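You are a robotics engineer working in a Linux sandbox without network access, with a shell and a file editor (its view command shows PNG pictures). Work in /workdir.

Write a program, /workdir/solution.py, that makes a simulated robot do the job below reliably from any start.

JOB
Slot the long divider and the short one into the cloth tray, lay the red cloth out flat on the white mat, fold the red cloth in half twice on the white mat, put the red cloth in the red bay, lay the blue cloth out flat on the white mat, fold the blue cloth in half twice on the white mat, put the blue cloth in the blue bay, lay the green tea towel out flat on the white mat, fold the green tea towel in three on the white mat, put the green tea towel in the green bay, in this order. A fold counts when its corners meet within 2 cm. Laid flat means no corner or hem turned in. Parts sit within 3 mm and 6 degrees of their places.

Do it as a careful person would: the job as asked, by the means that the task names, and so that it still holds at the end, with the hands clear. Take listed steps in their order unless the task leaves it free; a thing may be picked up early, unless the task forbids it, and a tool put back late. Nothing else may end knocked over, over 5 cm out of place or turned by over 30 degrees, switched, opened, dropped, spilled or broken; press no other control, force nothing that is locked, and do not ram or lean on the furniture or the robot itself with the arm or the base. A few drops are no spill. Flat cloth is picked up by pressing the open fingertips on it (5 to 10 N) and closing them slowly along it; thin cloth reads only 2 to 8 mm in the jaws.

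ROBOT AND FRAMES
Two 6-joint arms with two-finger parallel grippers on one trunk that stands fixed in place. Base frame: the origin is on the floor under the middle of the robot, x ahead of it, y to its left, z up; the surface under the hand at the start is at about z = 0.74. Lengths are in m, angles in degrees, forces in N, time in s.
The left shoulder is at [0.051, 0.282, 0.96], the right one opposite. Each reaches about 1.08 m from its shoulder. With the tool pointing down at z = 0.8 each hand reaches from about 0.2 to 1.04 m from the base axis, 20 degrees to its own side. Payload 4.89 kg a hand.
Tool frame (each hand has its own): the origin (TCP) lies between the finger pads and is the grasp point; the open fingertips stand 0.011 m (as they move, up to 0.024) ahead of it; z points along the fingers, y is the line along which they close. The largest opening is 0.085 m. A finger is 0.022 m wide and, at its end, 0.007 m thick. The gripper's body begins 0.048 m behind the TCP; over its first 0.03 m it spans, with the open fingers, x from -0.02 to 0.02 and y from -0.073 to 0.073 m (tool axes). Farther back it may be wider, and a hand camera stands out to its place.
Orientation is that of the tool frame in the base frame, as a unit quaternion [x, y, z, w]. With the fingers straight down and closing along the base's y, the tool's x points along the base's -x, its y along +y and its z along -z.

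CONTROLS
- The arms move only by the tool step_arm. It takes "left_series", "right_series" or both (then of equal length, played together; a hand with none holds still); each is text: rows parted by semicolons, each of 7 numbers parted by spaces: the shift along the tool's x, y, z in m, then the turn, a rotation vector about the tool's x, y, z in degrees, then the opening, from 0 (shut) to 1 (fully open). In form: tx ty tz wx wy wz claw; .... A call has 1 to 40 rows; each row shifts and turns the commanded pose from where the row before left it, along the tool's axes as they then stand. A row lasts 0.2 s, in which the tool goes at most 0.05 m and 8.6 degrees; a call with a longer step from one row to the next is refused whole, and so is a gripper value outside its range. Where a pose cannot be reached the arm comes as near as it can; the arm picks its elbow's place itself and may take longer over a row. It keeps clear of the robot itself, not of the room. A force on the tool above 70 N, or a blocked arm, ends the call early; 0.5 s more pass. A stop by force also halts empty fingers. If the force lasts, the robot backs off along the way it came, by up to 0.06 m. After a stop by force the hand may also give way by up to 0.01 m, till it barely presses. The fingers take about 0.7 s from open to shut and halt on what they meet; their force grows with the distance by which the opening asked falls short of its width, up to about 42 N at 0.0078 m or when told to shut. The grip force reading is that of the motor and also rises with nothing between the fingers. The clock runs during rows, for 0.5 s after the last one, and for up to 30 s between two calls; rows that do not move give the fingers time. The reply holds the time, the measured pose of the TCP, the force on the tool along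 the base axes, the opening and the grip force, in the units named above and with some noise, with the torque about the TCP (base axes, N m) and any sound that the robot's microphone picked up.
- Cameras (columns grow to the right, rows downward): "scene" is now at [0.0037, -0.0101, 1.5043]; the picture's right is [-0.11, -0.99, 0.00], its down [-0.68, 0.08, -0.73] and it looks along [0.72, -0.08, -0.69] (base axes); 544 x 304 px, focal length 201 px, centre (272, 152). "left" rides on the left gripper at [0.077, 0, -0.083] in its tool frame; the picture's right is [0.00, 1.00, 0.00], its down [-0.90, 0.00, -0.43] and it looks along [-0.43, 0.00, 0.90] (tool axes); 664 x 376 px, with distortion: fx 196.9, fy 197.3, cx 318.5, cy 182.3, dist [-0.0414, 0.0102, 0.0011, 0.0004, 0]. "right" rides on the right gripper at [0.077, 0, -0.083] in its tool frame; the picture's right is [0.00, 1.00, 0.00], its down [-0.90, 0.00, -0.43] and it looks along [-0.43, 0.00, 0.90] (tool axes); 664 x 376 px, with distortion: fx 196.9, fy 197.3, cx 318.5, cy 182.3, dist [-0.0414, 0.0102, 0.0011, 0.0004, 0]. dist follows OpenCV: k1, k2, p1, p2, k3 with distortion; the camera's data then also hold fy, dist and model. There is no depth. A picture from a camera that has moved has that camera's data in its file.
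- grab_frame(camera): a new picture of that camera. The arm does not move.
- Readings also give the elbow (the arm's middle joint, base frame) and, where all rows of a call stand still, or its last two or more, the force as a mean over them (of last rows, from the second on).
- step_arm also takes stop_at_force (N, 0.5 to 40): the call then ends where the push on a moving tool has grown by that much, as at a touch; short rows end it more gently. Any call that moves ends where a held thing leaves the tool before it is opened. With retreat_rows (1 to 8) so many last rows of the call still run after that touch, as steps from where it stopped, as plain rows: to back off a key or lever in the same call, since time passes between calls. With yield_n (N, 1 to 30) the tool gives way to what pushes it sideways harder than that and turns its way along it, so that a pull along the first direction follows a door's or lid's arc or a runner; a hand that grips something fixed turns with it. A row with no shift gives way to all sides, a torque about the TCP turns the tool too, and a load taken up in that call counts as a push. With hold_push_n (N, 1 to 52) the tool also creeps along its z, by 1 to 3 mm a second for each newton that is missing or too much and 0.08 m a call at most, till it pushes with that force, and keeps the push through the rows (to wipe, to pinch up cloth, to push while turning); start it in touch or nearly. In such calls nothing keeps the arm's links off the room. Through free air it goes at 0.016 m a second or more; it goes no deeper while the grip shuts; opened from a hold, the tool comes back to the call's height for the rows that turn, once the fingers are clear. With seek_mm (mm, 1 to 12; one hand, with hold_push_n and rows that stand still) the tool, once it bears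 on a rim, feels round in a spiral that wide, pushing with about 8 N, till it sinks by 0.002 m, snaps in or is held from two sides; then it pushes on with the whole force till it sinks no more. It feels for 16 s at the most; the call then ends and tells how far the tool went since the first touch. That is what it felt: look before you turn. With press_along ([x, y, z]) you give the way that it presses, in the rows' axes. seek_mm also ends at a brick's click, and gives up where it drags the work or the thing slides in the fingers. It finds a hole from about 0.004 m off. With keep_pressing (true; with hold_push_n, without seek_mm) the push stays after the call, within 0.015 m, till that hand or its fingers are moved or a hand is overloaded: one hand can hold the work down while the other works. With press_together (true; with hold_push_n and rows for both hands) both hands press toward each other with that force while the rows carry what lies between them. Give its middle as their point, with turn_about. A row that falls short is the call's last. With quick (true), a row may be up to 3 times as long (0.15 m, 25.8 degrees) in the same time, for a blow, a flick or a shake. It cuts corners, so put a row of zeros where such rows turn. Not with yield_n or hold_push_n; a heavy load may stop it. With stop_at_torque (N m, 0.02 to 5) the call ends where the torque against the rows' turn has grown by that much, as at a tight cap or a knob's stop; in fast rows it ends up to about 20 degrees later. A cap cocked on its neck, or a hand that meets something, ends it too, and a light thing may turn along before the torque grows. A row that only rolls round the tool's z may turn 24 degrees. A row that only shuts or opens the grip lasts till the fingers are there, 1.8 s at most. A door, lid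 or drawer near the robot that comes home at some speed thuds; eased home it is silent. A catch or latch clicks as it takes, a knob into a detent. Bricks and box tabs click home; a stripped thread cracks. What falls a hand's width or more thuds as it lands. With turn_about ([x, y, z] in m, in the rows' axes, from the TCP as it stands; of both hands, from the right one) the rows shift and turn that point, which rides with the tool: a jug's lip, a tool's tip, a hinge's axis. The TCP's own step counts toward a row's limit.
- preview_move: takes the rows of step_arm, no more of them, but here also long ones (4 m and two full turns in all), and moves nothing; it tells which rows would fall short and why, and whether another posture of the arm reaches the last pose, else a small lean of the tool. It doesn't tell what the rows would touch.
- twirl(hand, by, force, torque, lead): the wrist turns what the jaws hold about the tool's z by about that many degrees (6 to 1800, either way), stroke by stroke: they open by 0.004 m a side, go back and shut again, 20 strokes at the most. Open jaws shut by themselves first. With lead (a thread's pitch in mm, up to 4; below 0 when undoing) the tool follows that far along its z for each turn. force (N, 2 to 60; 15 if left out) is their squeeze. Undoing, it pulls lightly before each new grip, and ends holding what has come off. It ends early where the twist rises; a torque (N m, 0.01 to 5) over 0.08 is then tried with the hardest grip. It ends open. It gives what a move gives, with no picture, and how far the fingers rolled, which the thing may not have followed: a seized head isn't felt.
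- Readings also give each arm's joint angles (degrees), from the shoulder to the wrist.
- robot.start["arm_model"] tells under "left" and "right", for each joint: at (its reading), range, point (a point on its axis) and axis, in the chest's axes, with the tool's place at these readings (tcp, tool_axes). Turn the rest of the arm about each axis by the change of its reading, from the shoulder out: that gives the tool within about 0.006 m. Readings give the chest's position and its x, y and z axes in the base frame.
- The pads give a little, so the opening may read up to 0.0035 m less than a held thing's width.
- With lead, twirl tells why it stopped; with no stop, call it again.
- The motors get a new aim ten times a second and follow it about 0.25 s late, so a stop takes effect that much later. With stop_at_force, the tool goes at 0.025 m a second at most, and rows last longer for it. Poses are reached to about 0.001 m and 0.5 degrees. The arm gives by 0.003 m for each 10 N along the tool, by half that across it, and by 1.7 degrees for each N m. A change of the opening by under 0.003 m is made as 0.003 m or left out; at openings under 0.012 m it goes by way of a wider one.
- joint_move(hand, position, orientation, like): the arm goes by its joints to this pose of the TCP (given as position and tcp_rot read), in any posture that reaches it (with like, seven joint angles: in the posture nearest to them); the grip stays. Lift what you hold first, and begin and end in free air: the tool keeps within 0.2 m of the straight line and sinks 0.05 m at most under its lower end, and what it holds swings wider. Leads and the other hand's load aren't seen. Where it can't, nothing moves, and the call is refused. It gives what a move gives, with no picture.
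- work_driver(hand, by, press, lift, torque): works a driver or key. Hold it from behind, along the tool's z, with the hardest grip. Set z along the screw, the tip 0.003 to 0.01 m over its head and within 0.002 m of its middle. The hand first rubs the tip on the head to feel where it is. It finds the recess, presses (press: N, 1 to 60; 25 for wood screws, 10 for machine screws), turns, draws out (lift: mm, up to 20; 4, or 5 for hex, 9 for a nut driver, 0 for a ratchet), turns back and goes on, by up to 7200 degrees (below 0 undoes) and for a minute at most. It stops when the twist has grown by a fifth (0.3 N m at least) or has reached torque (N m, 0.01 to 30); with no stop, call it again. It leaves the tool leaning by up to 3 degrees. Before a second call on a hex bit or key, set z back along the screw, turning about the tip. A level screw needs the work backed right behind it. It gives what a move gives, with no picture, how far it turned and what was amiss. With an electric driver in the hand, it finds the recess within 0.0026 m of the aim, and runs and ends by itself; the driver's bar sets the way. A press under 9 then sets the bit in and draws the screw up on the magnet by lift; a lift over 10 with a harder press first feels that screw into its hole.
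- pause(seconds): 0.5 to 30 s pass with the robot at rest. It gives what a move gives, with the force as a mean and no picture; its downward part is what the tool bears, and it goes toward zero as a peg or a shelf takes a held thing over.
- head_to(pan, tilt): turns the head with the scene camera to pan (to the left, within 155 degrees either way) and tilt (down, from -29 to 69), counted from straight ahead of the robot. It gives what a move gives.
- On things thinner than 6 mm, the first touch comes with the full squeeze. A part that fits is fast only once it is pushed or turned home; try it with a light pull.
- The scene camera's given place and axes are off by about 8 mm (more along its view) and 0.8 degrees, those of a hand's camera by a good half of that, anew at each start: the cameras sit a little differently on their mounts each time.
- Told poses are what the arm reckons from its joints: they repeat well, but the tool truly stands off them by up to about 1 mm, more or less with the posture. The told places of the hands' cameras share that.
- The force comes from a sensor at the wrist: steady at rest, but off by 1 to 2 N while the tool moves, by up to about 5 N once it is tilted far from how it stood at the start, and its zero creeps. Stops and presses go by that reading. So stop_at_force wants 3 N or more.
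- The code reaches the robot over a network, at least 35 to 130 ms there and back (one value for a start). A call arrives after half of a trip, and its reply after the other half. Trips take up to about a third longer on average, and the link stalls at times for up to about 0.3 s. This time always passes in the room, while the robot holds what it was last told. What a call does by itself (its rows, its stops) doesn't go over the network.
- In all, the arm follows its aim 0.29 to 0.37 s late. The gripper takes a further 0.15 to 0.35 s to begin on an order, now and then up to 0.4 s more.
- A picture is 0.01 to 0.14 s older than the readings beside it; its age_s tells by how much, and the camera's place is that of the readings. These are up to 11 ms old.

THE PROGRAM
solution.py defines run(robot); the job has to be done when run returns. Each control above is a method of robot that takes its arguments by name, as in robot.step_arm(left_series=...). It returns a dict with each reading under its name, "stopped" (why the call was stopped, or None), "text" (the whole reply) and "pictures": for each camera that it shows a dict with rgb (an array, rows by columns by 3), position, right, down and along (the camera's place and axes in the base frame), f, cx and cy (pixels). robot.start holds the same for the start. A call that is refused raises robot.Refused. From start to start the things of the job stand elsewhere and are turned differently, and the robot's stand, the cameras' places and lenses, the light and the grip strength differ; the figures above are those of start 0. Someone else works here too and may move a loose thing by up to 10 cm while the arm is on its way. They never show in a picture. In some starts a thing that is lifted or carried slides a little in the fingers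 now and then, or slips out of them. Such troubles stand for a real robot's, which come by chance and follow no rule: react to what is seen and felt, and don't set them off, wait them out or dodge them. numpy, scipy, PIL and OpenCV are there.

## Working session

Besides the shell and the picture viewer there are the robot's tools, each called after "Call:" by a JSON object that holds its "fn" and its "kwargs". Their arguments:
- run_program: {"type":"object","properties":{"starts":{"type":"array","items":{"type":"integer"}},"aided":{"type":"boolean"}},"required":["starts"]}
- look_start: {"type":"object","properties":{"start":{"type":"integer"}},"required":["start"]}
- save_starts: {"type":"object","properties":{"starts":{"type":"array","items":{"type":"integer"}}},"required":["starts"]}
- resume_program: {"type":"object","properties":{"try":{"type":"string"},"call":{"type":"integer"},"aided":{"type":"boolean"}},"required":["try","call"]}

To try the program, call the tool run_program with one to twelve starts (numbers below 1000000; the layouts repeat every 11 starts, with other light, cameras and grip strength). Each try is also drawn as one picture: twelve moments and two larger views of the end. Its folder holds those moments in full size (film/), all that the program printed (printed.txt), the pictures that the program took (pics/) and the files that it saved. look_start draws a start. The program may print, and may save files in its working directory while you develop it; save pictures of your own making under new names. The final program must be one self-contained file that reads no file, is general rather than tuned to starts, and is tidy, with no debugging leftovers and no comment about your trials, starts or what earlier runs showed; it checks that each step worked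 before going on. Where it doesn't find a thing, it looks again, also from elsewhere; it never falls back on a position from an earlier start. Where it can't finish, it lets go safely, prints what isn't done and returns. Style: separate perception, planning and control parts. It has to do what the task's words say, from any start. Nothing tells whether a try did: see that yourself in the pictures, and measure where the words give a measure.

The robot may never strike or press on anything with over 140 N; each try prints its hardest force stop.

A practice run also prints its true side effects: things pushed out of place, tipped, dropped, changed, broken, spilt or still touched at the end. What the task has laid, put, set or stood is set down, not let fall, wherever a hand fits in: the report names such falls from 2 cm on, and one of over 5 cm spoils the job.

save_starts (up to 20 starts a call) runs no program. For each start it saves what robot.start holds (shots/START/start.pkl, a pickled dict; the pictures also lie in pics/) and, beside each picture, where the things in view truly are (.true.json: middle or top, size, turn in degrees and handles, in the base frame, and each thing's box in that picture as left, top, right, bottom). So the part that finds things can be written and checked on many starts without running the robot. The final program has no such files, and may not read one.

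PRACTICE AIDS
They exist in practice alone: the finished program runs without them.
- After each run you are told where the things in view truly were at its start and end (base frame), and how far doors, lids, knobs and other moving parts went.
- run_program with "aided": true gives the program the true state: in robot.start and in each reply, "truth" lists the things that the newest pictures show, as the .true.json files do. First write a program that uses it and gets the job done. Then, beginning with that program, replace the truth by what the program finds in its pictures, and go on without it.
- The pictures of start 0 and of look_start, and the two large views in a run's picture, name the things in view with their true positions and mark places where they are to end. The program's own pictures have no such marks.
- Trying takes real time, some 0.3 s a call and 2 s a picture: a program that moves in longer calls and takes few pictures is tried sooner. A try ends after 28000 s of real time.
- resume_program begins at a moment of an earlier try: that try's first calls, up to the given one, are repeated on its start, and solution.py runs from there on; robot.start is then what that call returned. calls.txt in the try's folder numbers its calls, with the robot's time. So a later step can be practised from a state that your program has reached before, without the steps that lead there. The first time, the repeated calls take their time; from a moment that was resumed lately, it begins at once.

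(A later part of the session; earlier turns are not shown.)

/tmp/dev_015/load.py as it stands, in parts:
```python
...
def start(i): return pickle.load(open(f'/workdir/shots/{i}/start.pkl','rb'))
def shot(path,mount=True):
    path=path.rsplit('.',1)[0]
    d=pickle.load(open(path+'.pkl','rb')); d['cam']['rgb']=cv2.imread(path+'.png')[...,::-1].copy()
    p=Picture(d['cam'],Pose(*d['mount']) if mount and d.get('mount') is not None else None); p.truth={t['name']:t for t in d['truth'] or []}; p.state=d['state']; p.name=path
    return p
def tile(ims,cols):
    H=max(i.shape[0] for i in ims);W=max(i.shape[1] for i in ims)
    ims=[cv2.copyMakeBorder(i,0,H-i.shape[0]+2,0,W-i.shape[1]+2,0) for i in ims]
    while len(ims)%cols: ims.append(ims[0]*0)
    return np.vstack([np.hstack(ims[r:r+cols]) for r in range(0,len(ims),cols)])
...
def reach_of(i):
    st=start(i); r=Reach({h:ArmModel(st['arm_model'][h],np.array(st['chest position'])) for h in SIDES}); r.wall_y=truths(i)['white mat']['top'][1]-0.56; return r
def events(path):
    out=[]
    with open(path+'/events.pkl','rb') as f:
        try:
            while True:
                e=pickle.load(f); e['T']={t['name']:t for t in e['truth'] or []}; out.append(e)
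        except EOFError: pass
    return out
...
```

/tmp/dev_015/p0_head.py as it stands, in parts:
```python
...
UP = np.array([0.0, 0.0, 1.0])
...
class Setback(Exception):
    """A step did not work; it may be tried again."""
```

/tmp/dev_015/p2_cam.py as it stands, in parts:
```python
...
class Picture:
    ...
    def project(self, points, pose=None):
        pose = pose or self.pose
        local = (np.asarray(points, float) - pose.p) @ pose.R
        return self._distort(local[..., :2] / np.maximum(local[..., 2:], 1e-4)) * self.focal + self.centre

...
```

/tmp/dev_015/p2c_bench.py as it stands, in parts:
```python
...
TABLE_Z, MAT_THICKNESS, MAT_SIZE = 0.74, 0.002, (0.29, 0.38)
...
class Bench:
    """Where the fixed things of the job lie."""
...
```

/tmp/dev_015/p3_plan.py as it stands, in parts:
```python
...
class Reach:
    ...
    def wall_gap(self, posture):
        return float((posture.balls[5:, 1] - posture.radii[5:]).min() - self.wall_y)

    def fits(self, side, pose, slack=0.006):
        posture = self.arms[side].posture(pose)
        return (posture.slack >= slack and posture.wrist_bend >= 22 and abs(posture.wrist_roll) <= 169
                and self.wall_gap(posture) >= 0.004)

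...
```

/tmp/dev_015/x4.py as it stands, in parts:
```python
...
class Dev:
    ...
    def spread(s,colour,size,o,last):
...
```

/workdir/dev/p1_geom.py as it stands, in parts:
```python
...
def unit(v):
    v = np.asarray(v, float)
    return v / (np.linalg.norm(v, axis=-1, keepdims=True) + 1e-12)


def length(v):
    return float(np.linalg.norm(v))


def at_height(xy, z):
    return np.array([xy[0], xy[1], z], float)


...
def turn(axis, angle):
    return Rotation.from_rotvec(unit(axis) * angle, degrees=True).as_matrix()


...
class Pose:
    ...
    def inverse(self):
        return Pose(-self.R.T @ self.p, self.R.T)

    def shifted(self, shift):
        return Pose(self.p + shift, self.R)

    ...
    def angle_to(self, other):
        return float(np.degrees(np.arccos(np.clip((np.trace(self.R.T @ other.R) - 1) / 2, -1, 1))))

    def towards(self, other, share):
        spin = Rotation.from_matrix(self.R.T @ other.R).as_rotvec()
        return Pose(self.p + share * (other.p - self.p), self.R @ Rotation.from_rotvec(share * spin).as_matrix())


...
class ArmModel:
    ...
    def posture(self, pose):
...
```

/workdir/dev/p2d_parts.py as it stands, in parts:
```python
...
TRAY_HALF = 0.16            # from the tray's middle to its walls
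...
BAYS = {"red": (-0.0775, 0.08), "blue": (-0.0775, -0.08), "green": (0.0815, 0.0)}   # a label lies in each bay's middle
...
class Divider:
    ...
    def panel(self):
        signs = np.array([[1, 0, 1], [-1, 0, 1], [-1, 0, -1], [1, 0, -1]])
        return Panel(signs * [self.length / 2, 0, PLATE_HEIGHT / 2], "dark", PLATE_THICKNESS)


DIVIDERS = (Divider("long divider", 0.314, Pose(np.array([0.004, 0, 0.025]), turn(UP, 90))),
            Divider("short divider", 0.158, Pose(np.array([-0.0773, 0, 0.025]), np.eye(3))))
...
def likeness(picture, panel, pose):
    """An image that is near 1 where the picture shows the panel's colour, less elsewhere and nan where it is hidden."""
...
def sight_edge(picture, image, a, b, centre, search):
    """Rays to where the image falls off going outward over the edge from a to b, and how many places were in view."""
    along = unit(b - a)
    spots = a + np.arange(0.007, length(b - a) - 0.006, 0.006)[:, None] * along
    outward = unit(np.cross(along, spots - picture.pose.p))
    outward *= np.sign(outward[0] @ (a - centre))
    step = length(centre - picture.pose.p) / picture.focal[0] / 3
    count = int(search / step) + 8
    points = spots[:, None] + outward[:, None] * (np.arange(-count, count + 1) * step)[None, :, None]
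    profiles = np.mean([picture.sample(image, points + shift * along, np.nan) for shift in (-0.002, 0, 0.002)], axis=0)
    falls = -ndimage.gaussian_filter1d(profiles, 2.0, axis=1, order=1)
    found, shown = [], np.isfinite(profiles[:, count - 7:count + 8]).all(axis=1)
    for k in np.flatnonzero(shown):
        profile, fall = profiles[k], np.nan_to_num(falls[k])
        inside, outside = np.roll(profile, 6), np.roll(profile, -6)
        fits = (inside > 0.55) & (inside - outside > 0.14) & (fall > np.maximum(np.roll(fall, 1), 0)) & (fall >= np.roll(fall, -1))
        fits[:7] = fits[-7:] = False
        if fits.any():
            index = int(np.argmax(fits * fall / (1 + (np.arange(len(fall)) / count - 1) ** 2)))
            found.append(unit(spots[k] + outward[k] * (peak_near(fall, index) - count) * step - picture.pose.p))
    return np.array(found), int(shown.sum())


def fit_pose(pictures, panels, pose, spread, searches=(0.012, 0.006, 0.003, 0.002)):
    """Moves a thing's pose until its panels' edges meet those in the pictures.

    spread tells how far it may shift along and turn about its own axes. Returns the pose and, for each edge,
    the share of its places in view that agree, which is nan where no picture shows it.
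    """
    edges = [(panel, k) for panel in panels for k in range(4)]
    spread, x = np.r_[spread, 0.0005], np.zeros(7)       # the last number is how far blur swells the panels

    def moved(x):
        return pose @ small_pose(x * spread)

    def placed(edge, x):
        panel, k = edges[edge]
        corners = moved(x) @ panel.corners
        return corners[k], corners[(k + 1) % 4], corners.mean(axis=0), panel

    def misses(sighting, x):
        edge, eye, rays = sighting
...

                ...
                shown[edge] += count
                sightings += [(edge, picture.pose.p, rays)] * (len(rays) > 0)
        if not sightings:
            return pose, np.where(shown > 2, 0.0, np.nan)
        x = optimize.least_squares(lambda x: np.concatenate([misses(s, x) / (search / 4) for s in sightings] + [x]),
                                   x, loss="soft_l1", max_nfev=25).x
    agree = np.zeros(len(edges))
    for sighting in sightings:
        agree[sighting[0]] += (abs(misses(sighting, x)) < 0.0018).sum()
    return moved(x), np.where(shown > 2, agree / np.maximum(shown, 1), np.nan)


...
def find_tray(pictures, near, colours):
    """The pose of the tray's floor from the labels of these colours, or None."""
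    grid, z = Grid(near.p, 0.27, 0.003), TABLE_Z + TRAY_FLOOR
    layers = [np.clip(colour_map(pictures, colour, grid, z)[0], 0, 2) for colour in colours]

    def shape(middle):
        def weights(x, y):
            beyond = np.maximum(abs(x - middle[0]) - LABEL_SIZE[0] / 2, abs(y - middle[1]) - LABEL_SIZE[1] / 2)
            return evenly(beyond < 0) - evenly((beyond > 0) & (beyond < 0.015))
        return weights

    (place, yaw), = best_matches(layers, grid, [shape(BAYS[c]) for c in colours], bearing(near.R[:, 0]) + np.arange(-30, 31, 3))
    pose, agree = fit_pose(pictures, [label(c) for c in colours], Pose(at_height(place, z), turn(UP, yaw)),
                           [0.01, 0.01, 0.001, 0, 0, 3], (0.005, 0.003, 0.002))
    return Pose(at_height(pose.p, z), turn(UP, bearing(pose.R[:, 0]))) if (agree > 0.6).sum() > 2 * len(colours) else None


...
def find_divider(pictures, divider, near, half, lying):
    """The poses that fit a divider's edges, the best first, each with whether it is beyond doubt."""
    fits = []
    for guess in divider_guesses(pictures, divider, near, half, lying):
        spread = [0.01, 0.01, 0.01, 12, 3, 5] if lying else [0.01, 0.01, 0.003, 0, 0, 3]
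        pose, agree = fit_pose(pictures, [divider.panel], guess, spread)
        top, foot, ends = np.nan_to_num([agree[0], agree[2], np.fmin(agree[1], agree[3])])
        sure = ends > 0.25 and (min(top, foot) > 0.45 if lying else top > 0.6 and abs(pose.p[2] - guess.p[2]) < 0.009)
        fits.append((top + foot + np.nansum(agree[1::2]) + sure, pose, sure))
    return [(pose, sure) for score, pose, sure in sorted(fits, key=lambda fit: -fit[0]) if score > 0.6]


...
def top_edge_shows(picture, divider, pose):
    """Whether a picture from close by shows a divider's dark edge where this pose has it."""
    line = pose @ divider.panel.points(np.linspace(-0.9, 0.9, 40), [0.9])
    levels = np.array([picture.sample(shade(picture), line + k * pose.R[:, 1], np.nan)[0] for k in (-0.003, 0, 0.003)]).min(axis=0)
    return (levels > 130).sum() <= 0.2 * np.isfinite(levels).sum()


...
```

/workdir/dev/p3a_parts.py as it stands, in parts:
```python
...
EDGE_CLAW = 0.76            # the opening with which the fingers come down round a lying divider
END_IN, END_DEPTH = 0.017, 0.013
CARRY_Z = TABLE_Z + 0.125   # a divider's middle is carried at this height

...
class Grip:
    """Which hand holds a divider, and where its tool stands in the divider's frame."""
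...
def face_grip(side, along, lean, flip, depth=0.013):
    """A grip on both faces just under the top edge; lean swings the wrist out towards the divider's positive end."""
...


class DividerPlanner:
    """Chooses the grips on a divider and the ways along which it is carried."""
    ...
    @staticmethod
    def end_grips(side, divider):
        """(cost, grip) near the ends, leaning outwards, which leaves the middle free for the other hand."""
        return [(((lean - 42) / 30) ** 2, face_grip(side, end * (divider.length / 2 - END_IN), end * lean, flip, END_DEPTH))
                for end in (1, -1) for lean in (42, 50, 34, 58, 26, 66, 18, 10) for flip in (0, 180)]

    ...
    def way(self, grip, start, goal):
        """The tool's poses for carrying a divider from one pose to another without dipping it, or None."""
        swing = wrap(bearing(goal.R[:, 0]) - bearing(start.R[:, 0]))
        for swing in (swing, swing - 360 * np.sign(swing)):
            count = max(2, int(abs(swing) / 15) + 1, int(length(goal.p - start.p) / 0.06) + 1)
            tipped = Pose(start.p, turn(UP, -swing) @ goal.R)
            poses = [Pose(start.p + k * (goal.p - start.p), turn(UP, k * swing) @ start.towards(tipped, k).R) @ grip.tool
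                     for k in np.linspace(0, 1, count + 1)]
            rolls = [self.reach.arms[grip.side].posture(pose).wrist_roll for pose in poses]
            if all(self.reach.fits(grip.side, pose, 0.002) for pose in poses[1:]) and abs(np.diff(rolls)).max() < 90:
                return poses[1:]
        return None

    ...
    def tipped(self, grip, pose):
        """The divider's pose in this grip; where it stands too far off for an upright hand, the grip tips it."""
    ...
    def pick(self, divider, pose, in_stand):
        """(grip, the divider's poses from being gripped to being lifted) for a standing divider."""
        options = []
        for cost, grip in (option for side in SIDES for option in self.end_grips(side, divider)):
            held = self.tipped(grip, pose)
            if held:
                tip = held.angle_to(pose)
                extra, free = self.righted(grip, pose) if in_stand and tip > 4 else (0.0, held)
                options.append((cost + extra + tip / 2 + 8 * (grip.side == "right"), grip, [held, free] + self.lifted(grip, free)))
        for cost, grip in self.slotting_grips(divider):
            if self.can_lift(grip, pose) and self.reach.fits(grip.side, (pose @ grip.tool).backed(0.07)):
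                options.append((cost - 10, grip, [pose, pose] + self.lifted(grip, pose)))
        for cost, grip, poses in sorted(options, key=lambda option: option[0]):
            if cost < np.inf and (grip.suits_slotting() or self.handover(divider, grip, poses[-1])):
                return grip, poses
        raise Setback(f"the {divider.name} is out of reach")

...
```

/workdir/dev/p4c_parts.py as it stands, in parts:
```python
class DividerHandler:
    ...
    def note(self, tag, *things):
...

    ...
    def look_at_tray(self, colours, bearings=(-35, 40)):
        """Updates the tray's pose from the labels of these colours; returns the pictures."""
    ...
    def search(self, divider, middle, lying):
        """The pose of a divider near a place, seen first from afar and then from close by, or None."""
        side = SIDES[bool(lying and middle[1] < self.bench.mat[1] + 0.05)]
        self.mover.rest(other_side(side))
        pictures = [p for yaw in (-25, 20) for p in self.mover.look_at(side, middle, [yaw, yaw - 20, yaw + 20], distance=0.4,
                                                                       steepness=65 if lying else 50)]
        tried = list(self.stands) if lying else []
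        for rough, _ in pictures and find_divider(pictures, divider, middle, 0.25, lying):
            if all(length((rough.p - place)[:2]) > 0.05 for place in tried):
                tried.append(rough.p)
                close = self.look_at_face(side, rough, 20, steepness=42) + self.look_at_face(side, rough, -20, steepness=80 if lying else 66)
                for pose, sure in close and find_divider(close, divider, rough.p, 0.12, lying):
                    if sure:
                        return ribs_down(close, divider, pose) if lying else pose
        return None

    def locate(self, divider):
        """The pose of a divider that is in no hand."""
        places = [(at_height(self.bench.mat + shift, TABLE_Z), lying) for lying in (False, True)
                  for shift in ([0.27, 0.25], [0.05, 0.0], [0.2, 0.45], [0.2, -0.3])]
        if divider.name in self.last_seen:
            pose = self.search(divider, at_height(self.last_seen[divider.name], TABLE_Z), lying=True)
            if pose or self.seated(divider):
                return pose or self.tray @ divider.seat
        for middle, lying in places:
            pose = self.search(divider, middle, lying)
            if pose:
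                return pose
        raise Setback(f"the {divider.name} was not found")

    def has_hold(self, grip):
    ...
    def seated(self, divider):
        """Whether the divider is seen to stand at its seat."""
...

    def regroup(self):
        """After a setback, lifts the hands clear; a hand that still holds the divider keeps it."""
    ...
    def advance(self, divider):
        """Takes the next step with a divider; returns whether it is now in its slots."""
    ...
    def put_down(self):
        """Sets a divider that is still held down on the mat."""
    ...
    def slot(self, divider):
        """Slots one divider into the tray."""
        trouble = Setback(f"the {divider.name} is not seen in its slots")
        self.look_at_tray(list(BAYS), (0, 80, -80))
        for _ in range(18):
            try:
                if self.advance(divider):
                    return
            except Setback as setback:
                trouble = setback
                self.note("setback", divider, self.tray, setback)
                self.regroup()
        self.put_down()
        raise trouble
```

```bash
cd /workdir; python3 - <<'E'
import re
def sub(f,a,b,n=1):
    s=open(f).read(); assert s.count(a)>=1,(f,a); open(f,'w').write(s.replace(a,b) if n==0 else s.replace(a,b,n))
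f='dev/p2d_parts.py'
sub(f,"spread, x = np.r_[spread, 0.0005], np.zeros(7)       # the last number is how far blur swells the panels",
      "spread, x = np.r_[spread, 0.0005, 0.005], np.zeros(8)    # the last two are a swelling by blur and an error of scale")
sub(f,"corners = moved(x) @ panel.corners","corners = moved(x) @ (panel.corners * (1 + x[7] * spread[7]))")
sub(f,"for k in (-0.003, 0, 0.003)]).min(axis=0)\n    return (levels > 130).sum() <= 0.2 * np.isfinite(levels).sum()",
      "for k in np.arange(-6, 7) / 1000]).min(axis=0)\n    return (levels > 135).sum() <= 0.35 * np.isfinite(levels).sum()")
sub(f,"(agree > 0.6).sum() > 2 * len(colours) else None","(agree > 0.6).sum() > 1.5 * len(colours) else None")
f='dev/p3a_parts.py'
sub(f,"END_IN, END_DEPTH = 0.017, 0.013\n","")
sub(f,'''    def end_grips(side, divider):
        """(cost, grip) near the ends, leaning outwards, which leaves the middle free for the other hand."""
        return [(((lean - 42) / 30) ** 2, face_grip(side, end * (divider.length / 2 - END_IN), end * lean, flip, END_DEPTH))
                for end in (1, -1) for lean in (42, 50, 34, 58, 26, 66, 18, 10) for flip in (0, 180)]''',
'''    def end_grips(side, divider, least=0.0):
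        """(cost, grip) towards the ends, leaning outwards, which leaves the middle free for the other hand."""
        offsets = [off for off in (0.062, 0.11, 0.14) if least <= off < divider.length / 2]
        return [(((lean - 42) / 30) ** 2 + 60 * off, face_grip(side, end * off, end * lean, flip, 0.013 + 0.004 * (divider.length > 0.2)))
                for off in offsets for end in (1, -1) for lean in (42, 50, 34, 58, 26, 66, 18, 10) for flip in (0, 180)]''')
sub(f,"for option in self.end_grips(side, divider)):","for option in self.end_grips(side, divider, in_stand * divider.length / 3)):")
f='dev/p4c_parts.py'
sub(f,'''                    if sure:
                        return''','''                    if sure and 0.58 < pose.p[0] < 1.2 and abs(pose.p[1] - self.bench.mat[1]) < 0.52:
                        return''')
sub(f,'''        places = [(at_height(self.bench.mat + shift, TABLE_Z), lying) for lying in (False, True)
                  for shift in ([0.27, 0.25], [0.05, 0.0], [0.2, 0.45], [0.2, -0.3])]
        if divider.name in self.last_seen:
            pose = self.search(divider, at_height(self.last_seen[divider.name], TABLE_Z), lying=True)
            if pose or self.seated(divider):
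                return pose or self.tray @ divider.seat
        for middle, lying in places:
            pose = self.search(divider, middle, lying)
            if pose:
                return pose
        raise Setback(f"the {divider.name} was not found")
''','''        places = [(self.bench.mat + shift, False) for shift in ([0.27, 0.25], [0.24, 0.33], [0.3, 0.1], [0.05, 0.0])]
        if divider.name in self.last_seen:
            near = self.last_seen[divider.name][:2]
            if length(near - self.tray.p[:2]) < TRAY_HALF and self.seated(divider):
                return self.tray @ divider.seat
            places = [(near + shift, lying) for shift in ([0, 0], [0.04, 0.08]) for lying in (False, True)] + places[:1]
        for middle, lying in places:
            pose = self.search(divider, at_height(middle, TABLE_Z), lying)
            if pose:
                return pose
        raise Setback(f"the {divider.name} was not found")
''')
sub(f,'''        trouble = Setback(f"the {divider.name} is not seen in its slots")
        self.look_at_tray(list(BAYS), (0, 80, -80))
        for _ in range(18):
            try:
                if self.advance(divider):
                    return
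            except Setback as setback:
                trouble = setback
                self.note("setback", divider, self.tray, setback)
                self.regroup()
        self.put_down()
        raise trouble''','''        troubles = [f"the {divider.name} is not seen in its slots"]
        self.look_at_tray(list(BAYS), (0, 80, -80))
        for _ in range(18):
            try:
                if self.advance(divider):
                    return
            except Setback as setback:
                troubles.append(str(setback))
                self.note("setback", divider, self.tray, setback)
                self.regroup()
                if troubles.count(str(setback)) == 4:
                    break
        self.put_down()
        raise Setback(troubles[-1])''')
E
cat > /tmp/v3.py <<'E'
exec(open('/workdir/dev/load.py').read())
D=DIVIDERS[0]
R='runs/016_start9/g00%02d_left.png'
for pair in ((38,40),(43,45),(50,52),(54,56)):
  ps2=[shot(R%n) for n in pair]
  for pose,sure in find_divider(ps2,D,np.array([0.978,-0.108,0.77]),0.12,False)[:1]: print(pose.p,sure, fit_pose(ps2,[D.panel],pose,[0.01,0.01,0.003,0,0,3])[1])
p=shot('runs/016_start6/g0041_right.png')
e=[e for e in events('runs/016_start6') if e['ev']=='located'][0]; pose=Pose(*e['pose']); print(top_edge_shows(p,D,pose),top_edge_shows(p,D,pose.shifted([0.02,0,0])))
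# start 7: no way to seat
E=[e for e in events('runs/016_start7') if e['ev']=='measured' and e['divider'].startswith('short')][0]
r=reach_of(7); b=Bench(np.array([0.74,-0.08]),0.0,np.array([0.29,0.38]),0.742,0.572); P=DividerPlanner(r,b)
pose=Pose(*E['pose']); tool=Pose(*E['poses']['right']); g=Grip('right',pose.inverse()@tool); print(g.bite,g.tool.R.round(2), r.arms['right'].posture(tool).wrist_roll)
tray=Pose(np.array([0.774,-0.48,0.744]),np.eye(3))
for flip in (0,180):
    seat=tray@DIVIDERS[1].seat@Pose(np.zeros(3),turn(UP,flip)); po=r.arms['right'].posture(seat@g.tool)
    print(flip,po.slack,po.wrist_roll,po.wrist_bend,r.wall_gap(po),P.way(g,pose,Pose(at_height(seat.p,CARRY_Z),seat.R)) is not None)
E
python3 /tmp/v3.py
```

```text
[ 0.978 -0.105  0.772] False [0.947 0.083 0.48  1.   ]
[ 0.99  -0.101  0.762] True [0.931 0.5   0.302 1.   ]
[ 0.979 -0.107  0.771] True [1.    1.    0.83  0.929]
[ 0.977 -0.106  0.773] False [0.9  0.   0.56 1.  ]
True False
[ 0.001 -0.     0.013] [[-1.  0. -0.]
 [ 0.  1.  0.]
 [ 0. -0. -1.]] 68.02682832318388
0 0.2840637382018667 17.27739491246248 89.95826480894812 -0.005955616400423636 False
180 0.28801362100218864 -162.63514090886525 89.95806204748342 -0.005541755584817065 False
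```

```bash
cd /workdir; cat > /tmp/v4.py <<'E'
exec(open('/workdir/dev/load.py').read())
D=DIVIDERS[0]
R='runs/016_start9/g00%02d_left.png'
ims=[]
true=Pose(np.array([0.978,-0.108,0.771]),turn(UP,99))
for n in (38,40,50,52):
    p=shot(R%n); c=p.project(true@D.panel.corners); im=cv2.resize(np.clip(p.rgb[...,::-1]*1.0,0,255).astype(np.uint8),None,fx=4,fy=4,interpolation=cv2.INTER_CUBIC)
    cv2.polylines(im,[((c+0.5)*4-0.5).round().astype(np.int32)],True,(0,0,255),1)
    for k in (0,1):
        m=((c[[0,3]] if k==0 else c[[1,2]]).mean(0)*4).astype(int); ims.append(im[max(m[1]-130,0):m[1]+130,max(m[0]-130,0):m[0]+130])
d=pickle.load(open(R.replace('png','pkl')%38,'rb')); print(d['mount'][0],Rotation.from_matrix(d['mount'][1]).as_rotvec(degrees=True))
d=pickle.load(open('runs/016_start9/g0031_right.pkl','rb')); print(d['mount'][0],Rotation.from_matrix(d['mount'][1]).as_rotvec(degrees=True))
cv2.imwrite('/tmp/a.png',tile(ims,4))
E
python3 /tmp/v4.py; cat dev/p2c_bench.py | sed -n 60,139p
```

```text
[ 0.001  0.    -0.001] [ 0.003 -0.62  -0.032]
[ 0.001  0.006 -0.004] [-0.442  0.15   0.331]
    return Bench(mat, yaw, np.array(MAT_SIZE), TABLE_Z + MAT_THICKNESS, mat[0] - 0.168) if score > 0.4 else None


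def peak_near(profile, index):
    """The place of a peak between the samples of a profile."""
    a, b, c = profile[index - 1:index + 2]
    return index + float(np.clip(0.5 * (a - c) / min(a - 2 * b + c, -1e-9), -1, 1))


def mat_edge_pixels(picture, bench, search):
    """(pixel, number of the side) for places where this picture shows the mat's edge, within search of where it is due."""
    found, corners = [], bench.corners()
    free = unhidden(picture)
    across = np.arange(-search - 0.008, search + 0.008, 0.0005)
    for k in range(4):
        a, b = corners[k], corners[(k + 1) % 4]
        along, out = unit(b - a), -left_of(unit(b - a))
        for run in np.arange(0.02, length(b - a) - 0.019, 0.015):
            xy = a + (run + np.linspace(-0.007, 0.007, 9))[:, None, None] * along + across[None, :, None] * out
            points = np.dstack([xy, np.full(xy.shape[:2], bench.mat_z)])
            if length(points[4, 0] - picture.pose.p) > 0.55:
                continue
            strip = picture.sample(picture.rgb, points).mean(axis=0)
            seen = picture.sample(free, points).min(axis=0) > 0.99
            fall = -ndimage.gaussian_filter1d(np.log(strip[:, 2] + 1), 3.0, order=1)
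            inner, outer = np.roll(strip, 13, axis=0), np.roll(strip, -13, axis=0)
            cooling = inner[:, 2] / (inner[:, 0] + 1) - outer[:, 2] / (outer[:, 0] + 1)
            fits = ((cooling > 0.04) & (cooling < 0.25) & (outer.min(axis=1) > 0.62 * inner.min(axis=1))
                    & (inner.min(axis=1) > 110) & np.roll(seen, 13) & np.roll(seen, -13))
            fits[:15] = fits[-15:] = False
            index = int(np.argmax(fall * fits))
            if fits[index] and fall[index] > 0.004 and fall[index] >= fall[index - 1:index + 2].max():
                place = a + run * along + np.interp(peak_near(fall, index), np.arange(len(across)), across) * out
                found.append((picture.project(at_height(place, bench.mat_z)), k))
    return found


def small_pose(numbers):
    return Pose(np.array(numbers[:3]), Rotation.from_rotvec(numbers[3:6], degrees=True).as_matrix())


def calibrate(views, bench):
    """Fits the mounts of the hands' cameras and the mat's place to pictures of its edges.

    views holds a list of pictures for each hand. Returns the mounts, the bench and the mean misfit of the edges.
    """
    def unpack(x):
        mounts = {side: small_pose(x[6 * k:6 * k + 6]) for k, side in enumerate(SIDES)}
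        return mounts, Bench(x[12:14], x[14], x[15:17], x[17], x[12] - 0.168)

    def misfits(x, sightings):
        mounts, bench = unpack(x)
        corners = bench.corners()
        outward = np.array([-left_of(unit(corners[(k + 1) % 4] - corners[k])) for k in range(4)])
        misses = []
        for side, told, rays, edge in sightings:
            pose = told @ mounts[side]
            rays = rays @ pose.R.T
            facing = ((pose.p[:2] - corners[edge]) * outward[edge]).sum(axis=1) > 0
            hits = pose.p + rays * ((bench.mat_z - 0.6 * MAT_THICKNESS * facing - pose.p[2]) / rays[:, 2])[:, None]
            misses.append(((hits[:, :2] - corners[edge]) * outward[edge]).sum(axis=1))
        return np.concatenate(misses)

    x = start = np.r_[np.zeros(12), bench.mat, bench.yaw, bench.mat_size, bench.mat_z]
    spread = np.r_[([0.006] * 3 + [0.6] * 3) * 2, 0.03, 0.03, 3, 0.003, 0.003, 0.0003]
    for search in (0.035, 0.008, 0.004):
        mounts, bench = unpack(x)
        sightings = []
        for side, picture in ((side, picture) for side in views for picture in views[side]):
            picture.pose = picture.told @ mounts[side]
            found = mat_edge_pixels(picture, bench, search)
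            if found:
                pixels, edge = (np.array(column) for column in zip(*found))
                sightings.append((side, picture.told, picture.rays(pixels) @ picture.pose.R, edge))
        if sum(len(sighting[3]) for sighting in sightings) < 120:
            return mounts, bench, np.inf
        x = optimize.least_squares(lambda x: np.r_[misfits(x, sightings) / (search / 6), (x - start) / spread], x,
                                   x_scale=spread, loss="soft_l1").x
    return *unpack(x), float(np.median(abs(misfits(x, sightings))))
```

View /tmp/a.png

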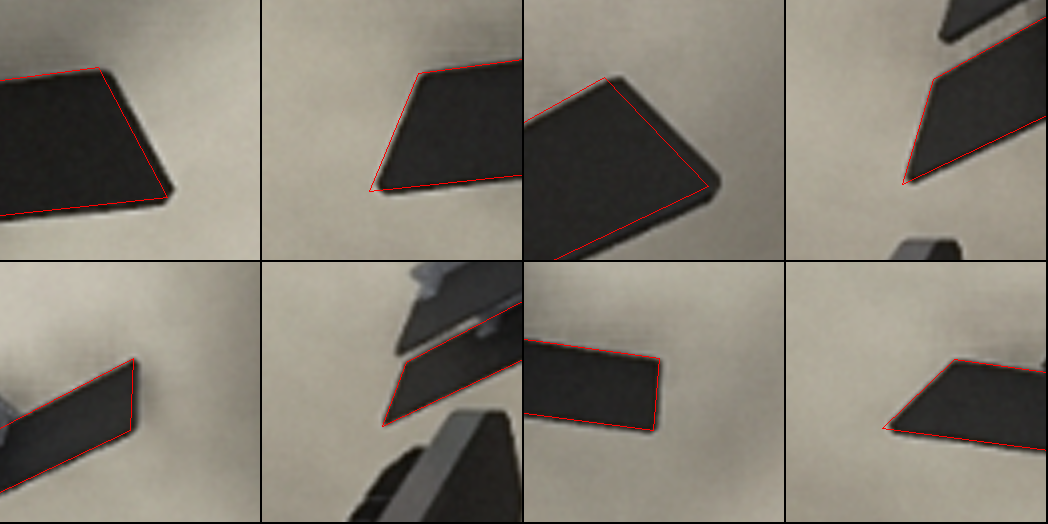

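```bash
cd /workdir; cat > dev/ed.py <<'E'
def sub(f,a,b,n=1):
    f=f if '/' in f else '/workdir/dev/'+f
    s=open(f).read(); assert s.count(a)>=1,(f,a); assert n==0 or s.count(a)==1,('many',f,a); open(f,'w').write(s.replace(a,b))
E
python3 - <<'E'
exec(open('/workdir/dev/ed.py').read())
f='p2d_parts.py'
sub(f,"spread, x = np.r_[spread, 0.0005, 0.005], np.zeros(8)    # the last two are a swelling by blur and an error of scale","spread, x = np.r_[spread, 0.0005], np.zeros(7)       # the last number is how far blur swells the panels")
sub(f,"corners = moved(x) @ (panel.corners * (1 + x[7] * spread[7]))","corners = moved(x) @ panel.corners")
sub(f,"(abs(misses(sighting, x)) < 0.0018).sum()","(abs(misses(sighting, x)) < 0.9 * searches[-1]).sum()")
sub(f,"pose, agree = fit_pose(pictures, [divider.panel], guess, spread)","pose, agree = fit_pose(pictures, [divider.panel], guess, spread, (0.012, 0.006, 0.004, 0.0033))")
f='p3a_parts.py'
sub(f,'''            poses = [Pose(start.p + k * (goal.p - start.p), turn(UP, k * swing) @ start.towards(tipped, k).R) @ grip.tool
                     for k in np.linspace(0, 1, count + 1)]''','''            righting = [start.towards(tipped, k) for k in np.linspace(0, 1, int(start.angle_to(tipped) / 15) + 2)]
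            poses = [pose @ grip.tool for pose in righting[:-1] * (start.angle_to(tipped) > 4) + [
                Pose(start.p + k * (goal.p - start.p), turn(UP, k * swing) @ tipped.R) for k in np.linspace(0, 1, count + 1)]]''')
E
python3 /tmp/v3.py | head -5; cat /tmp/tp2.py | head -40
```

```text
[ 0.977 -0.105  0.774] False [0.937 0.    0.471 1.   ]
[ 0.98  -0.105  0.77 ] True [0.939 0.5   0.353 1.   ]
[ 0.978 -0.106  0.772] True [0.985 1.    0.818 0.929]
[ 0.977 -0.106  0.774] False [0.892 0.143 0.569 1.   ]
True False
exec(open('/workdir/dev/load.py').read())
import re,time
LONG=Divider('long divider',0.314,Pose(np.array([0.004,0,0.025]),turn(UP,90))); SHORT=Divider('short divider',0.158,Pose(np.array([-0.0773,0,0.025]),np.eye(3)))
def err(pose,t): return (pose.R.T@(pose.p-t['centre'])*1000).round(1), round(wrap(bearing(pose.R[:,0])-t['yaw'],180),1)
for r in runs('015'):
    L=open(r+'/log.txt').read(); print(r)
    my=float(re.search(r"'top': \[0.74, (\S+),",L).group(1))
    g=lambda n:shot(glob.glob(f'{r}/g{n:04d}_*.png')[0])
    P=[g(34),g(36)]; res=find_divider(P,LONG,np.array([1.01,my+0.25]),0.25,False); print('  far long',[(err(p,P[0].truth['long divider']),s) for p,s in res])
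    if res:
        P=[g(int(n)) for n in re.findall(r'\[(\d+)\] grab_frame left',L)[8:10]]; res=find_divider(P,LONG,res[0][0].p,0.12,False); print('  near long',[(err(p,P[0].truth['long divider']),s) for p,s in res if 'long divider' in P[0].truth])
    m=re.search(r'result long.*?\n(.*)',L,re.S)
    if m:
        ns=[int(n) for n in re.findall(r'\[(\d+)\] grab_frame left',m.group(1))][:2]
        P=[g(n) for n in ns]; res=find_divider(P,SHORT,np.array([1.01,my+0.25]),0.25,False); print('  far short',[(err(p,P[0].truth['short divider']),s) for p,s in res])
    for n in re.findall(r'\[(\d+)\] grab_frame[^\n]*\n    \* located short',L):
        P=[g(int(n)-2),g(int(n))]; res=find_divider(P,SHORT,np.array(P[0].truth['short divider']['centre']),0.12,False); print('  near short',[(err(p,P[0].truth['short divider']),s) for p,s in res])
    for n,name in re.findall(r'\[(\d+)\] grab_frame[^\n]*\n    \* measured (\w+)',L):
        D=LONG if name=='long' else SHORT; p=g(int(n)); t=p.truth[D.name]
        out=[]
        for off in ([0.018,0,0],[-0.01,0,0.018]):
            guess=Pose(np.array(t['centre']),turn(UP,t['yaw']))@Pose(np.array(off),np.eye(3))
            seen,agree=fit_pose([p],[D.panel],guess,[0.01,0,0.01,0,6,0],(0.025,0.012,0.006,0.003,0.002)); out.append(err(seen,t)[0])
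        print('    measure',n,name,*out,agree)
    for n,name in re.findall(r'\[(\d+)\] grab_frame[^\n]*\n    \* seated (\w+)',L):
        D=LONG if name=='long' else SHORT; P=[g(int(n)-2),g(int(n))]; t=P[0].truth[D.name]
        seen,agree=fit_pose(P,[D.panel],Pose(np.array(t['centre']),turn(UP,t['yaw'])),[0.003,0.005,0,0,0,2],(0.008,0.004,0.002)); print('    seated',name,err(seen,t),agree)
```

```bash
cd /workdir; cat > /tmp/v5.py <<'E'
exec(open('/workdir/dev/load.py').read())
D=DIVIDERS[0]
R='runs/016_start9/g00%02d_left.png'
true=Pose(np.array([0.978,-0.108,0.771]),turn(UP,99))
for pose in (true,Pose(np.array([0.977,-0.105,0.774]),turn(UP,98.8))):
  for n in (38,40):
    p=shot(R%n); c=pose@D.panel.corners; im=likeness(p,D.panel,pose)
    for k in range(4):
        a,b=c[k],c[(k+1)%4]; rays,count=sight_edge(p,im,a,b,c.mean(0),0.0055)
        if len(rays):
            o=unit(np.cross(b-a,rays)); o*=np.sign(o[0]@(a-c.mean(0))); m=o@(a-p.pose.p)+0.0015*abs(o@unit(np.cross(b-a,c.mean(0)-a)))
            print(n,k,count,len(rays),(m*1000).round(1)[::max(1,len(m)//7)])
        else: print(n,k,count,0)
E
python3 /tmp/v5.py
```

```text
38 0 51 50 [-1.1 -1.2 -1.  -0.8 -0.8 -0.9 -0.7 -0.8]
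38 1 7 5 [2.  1.9 1.9 1.9 1.8]
38 2 51 43 [1.  0.3 4.  6.7 6.4 5.2 1.7 1.6]
38 3 7 7 [-1.4 -1.4 -1.4 -1.4 -1.3 -1.4 -1.4]
40 0 45 40 [-1.8 -1.6 -1.6 -1.4 -1.3 -1.1 -1.  -0.9]
40 1 5 0
40 2 51 39 [1.3 1.4 1.3 1.5 1.6 1.9 2.  2. ]
40 3 7 7 [-1.6 -1.7 -1.7 -1.7 -1.7 -1.7 -1.8]
38 0 51 46 [1.4 1.3 1.3 1.3 1.1 1.2 1.1 1.1]
38 1 7 1 [0.6]
38 2 51 45 [-0.3  2.2  2.3  5.   5.   4.6 -0.3 -0.3]
38 3 7 6 [1.2 1.2 1.1 1.2 1.2 1.2]
40 0 44 42 [0.3 0.4 0.4 0.3 0.5 0.5 0.5]
40 1 5 0
40 2 51 39 [0.4 0.2 0.1 0.2 0.2 0.3 0.4 0.4]
40 3 7 7 [1.2 1.1 1.1 1.2 1.1 1.1 1.2]
```

```bash
cd /workdir; python3 - <<'E'
exec(open('/workdir/dev/ed.py').read())
f='p2d_parts.py'
sub(f,"inside, outside = np.roll(profile, 6), np.roll(profile, -6)","inside, outside = np.fmax(np.roll(profile, 6), np.roll(profile, 9)), np.roll(profile, -6)")
sub(f,"count = int(search / step) + 8","count = int(search / step) + 10")
sub(f,"fits[:7] = fits[-7:] = False","fits[:9] = fits[-9:] = False")
sub(f,"(0.012, 0.006, 0.004, 0.0033))","(0.012, 0.006, 0.003, 0.0025))")
E
python3 /tmp/v3.py | head -5; python3 /tmp/tp2.py 2>&1 | grep -v "measure\|seated" | cut -c1-150 | sed 's/np.float64//g; s/array//g' | head -60
```

```text
[ 0.978 -0.105  0.773] True [0.989 0.5   0.549 1.   ]
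[ 0.979 -0.105  0.771] True [0.949 0.571 0.373 1.   ]
[ 0.978 -0.106  0.772] True [0.985 1.    0.818 0.929]
[ 0.977 -0.106  0.773] True [0.951 0.5   0.627 1.   ]
True False
/workdir/runs/015_start0
  far long [((([ 0.2,  1. , -1.9]), -0.1), np.True_), ((([ 0.2,  1. , -1.9]), -0.1), np.True_), ((([ 0.2,  1. , -1.9]), -0.1), np.True_
  near long [((([ 0.3,  1.9, -0.2]), -0.1), np.True_), ((([ 0.3,  1.9, -0.3]), -0.1), np.True_), ((([ 0.3,  1.9, -0.2]), -0.1), np.True
/workdir/runs/015_start1
  far long [((([ 0. , -2.1,  0. ]), 0.0), np.True_), ((([ 0. , -2.1,  0. ]), 0.0), np.True_), ((([ 0.1, -2.1,  0. ]), 0.0), np.True_)]
  near long [((([ 0. , -1.2,  1.4]), 0.1), np.True_), ((([ 0.1, -1. ,  1.6]), 0.1), np.True_), ((([-20. ,   0.3,   3. ]), 0.0), np.Fals
/workdir/runs/015_start2
  far long [((([2.4, 0.9, 0.6]), 0.4), np.True_), ((([2.4, 1. , 0.6]), 0.4), np.True_), ((([2.4, 0.9, 0.6]), 0.4), np.True_)]
  near long [((([2.2, 0.4, 0.4]), 0.3), np.True_), ((([2.2, 0.4, 0.4]), 0.3), np.True_), ((([2.2, 0.4, 0.4]), 0.3), np.True_)]
  far short [((([  5.1, -10.7,  -9.3]), -9.6), np.False_), ((([  2.8, -20.1,  -0.3]), -16.1), np.False_), ((([  5.3, -43.2, -29.7]), -0
  near short [((([1.6, 0.7, 0.4]), -0.0), np.True_), ((([1.6, 0.7, 0.4]), -0.0), np.True_), ((([1.6, 0.7, 0.4]), -0.0), np.True_)]
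/workdir/runs/015_start3
  far long [((([1.1, 0.3, 0.3]), 0.1), np.True_), ((([1.1, 0.3, 0.3]), 0.1), np.True_), ((([1.1, 0.3, 0.3]), 0.1), np.True_)]
  near long [((([1.2, 0. , 0.5]), 0.2), np.True_), ((([1.2, 0. , 0.5]), 0.2), np.True_), ((([1.2, 0. , 0.5]), 0.2), np.True_)]
  far short [((([  6.6, -18.5,   0.1]), -16.0), np.False_), ((([ -2.8, -53.2, -45. ]), 0.2), np.False_), ((([ -3. , -52.4, -43.7]), 0.2
/workdir/runs/015_start4
  far long [((([ 2.7, -1.6, -0.2]), -0.3), np.True_), ((([ 2.7, -1.6, -0.2]), -0.3), np.True_), ((([ 2.7, -1.6, -0.2]), -0.3), np.True_
  near long [((([0.8, 1.6, 3.7]), -0.5), np.True_), ((([0.9, 1.5, 3.6]), -0.5), np.True_), ((([-23.5,  16.4,  21.9]), -0.5), np.False_)
/workdir/runs/015_start5
  far long [((([-2.2,  0.5, -1. ]), -0.2), np.True_), ((([-2.2,  0.5, -1. ]), -0.2), np.True_), ((([-33.7,  -0.8,  -3.7]), -0.2), np.Fa
  near long [((([-2. ,  1.1, -0.1]), -0.3), np.True_), ((([-2. ,  1.1, -0.1]), -0.3), np.True_), ((([-2. ,  1.1, -0.1]), -0.3), np.True
  far short [((([ -4.8, -48.9, -33.4]), 0.7), np.False_), ((([  1. , -20.9,  -2.6]), -15.6), np.False_), ((([ -1.4, -51.2, -42.3]), 0.8
/workdir/runs/015_start6
  far long [((([-1. , -2.4, -1.3]), -0.1), np.True_), ((([-1. , -2.4, -1.3]), -0.1), np.True_), ((([-1. , -2.4, -1.3]), -0.1), np.True_
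  near long [((([ 40.2, 237.3,   2.8]), 5.0), np.False_), ((([131.1, 129.4,   2.9]), -0.6), np.False_), ((([149.4, 128.9,   2.4]), -0.6
  far short [((([-10.6, -26.9,  -9.3]), -5.9), np.True_), ((([ -0.6, -16.3,   4.4]), -8.8), np.False_), ((([  1.3, -19.2,  -0.4]), 7.1)
/workdir/runs/015_start7
  far long [((([ 0.8, -0. , -1.6]), 0.5), np.True_), ((([ 0.8, -0. , -1.6]), 0.5), np.True_), ((([ 0.8, -0. , -1.6]), 0.5), np.True_)]
  near long [((([ 0.8, -0.7, -0.7]), 0.5), np.True_), ((([ 0.8, -0.7, -0.7]), 0.5), np.True_), ((([ 0.8, -0.7, -0.7]), 0.5), np.True_)]
/workdir/runs/015_start8
  far long [((([-1.2,  1.3,  0.1]), -0.3), np.True_), ((([-1.2,  1.3,  0.1]), -0.3), np.True_), ((([-1.2,  1.4,  0.1]), -0.3), np.True_
  near long [((([-0.8,  1. ,  0. ]), -0.3), np.True_), ((([-0.8,  1. ,  0. ]), -0.3), np.True_), ((([-0.8,  1. ,  0. ]), -0.3), np.True
  far short [((([ -4.7, -38.3,  -5.1]), -0.3), np.True_), ((([ -6. , -19.9, -22. ]), 16.4), np.False_), ((([-27.4, -35.6,  -5.6]), -0.5
/workdir/runs/015_start9
  far long [((([ 2.5, -0.4,  0.7]), -0.2), np.True_), ((([ 2.5, -0.4,  0.7]), -0.2), np.True_), ((([ 2.5, -0.4,  0.7]), -0.2), np.True_
  near long [((([2.2, 0.1, 1.1]), -0.2), np.True_), ((([2.2, 0.1, 1.1]), -0.2), np.True_), ((([2.2, 0.1, 1.1]), -0.2), np.True_)]
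  far short [((([  8.6, -11.1,  15.5]), -14.8), np.False_), ((([ 20.2, -31.4,  -9.6]), 0.1), np.False_), ((([  0.8, -40.7, -22.2]), 0.3
/workdir/runs/015_start10
  far long [((([-0.1,  0. ,  1.4]), -0.1), np.True_), ((([-0.1,  0. ,  1.4]), -0.1), np.True_), ((([30.9,  1.2,  3. ]), -0.1), np.False
  near long [((([ 0.3, -1. ,  0.1]), -0.1), np.True_), ((([ 0.3, -1. ,  0.1]), -0.1), np.True_), ((([ 0.3, -1. ,  0.1]), -0.1), np.True
/workdir/runs/015_start15
  far long [((([-1.1, -0.9, -0.5]), -0.6), np.True_), ((([-1.1, -0.9, -0.5]), -0.6), np.True_), ((([-1.1, -0.9, -0.5]), -0.6), np.True_
  near long [((([-2.8,  0.1,  0.8]), -0.6), np.True_), ((([-2.8,  0.1,  0.7]), -0.6), np.True_), ((([-2.9,  0.2,  0.9]), -0.6), np.True
```

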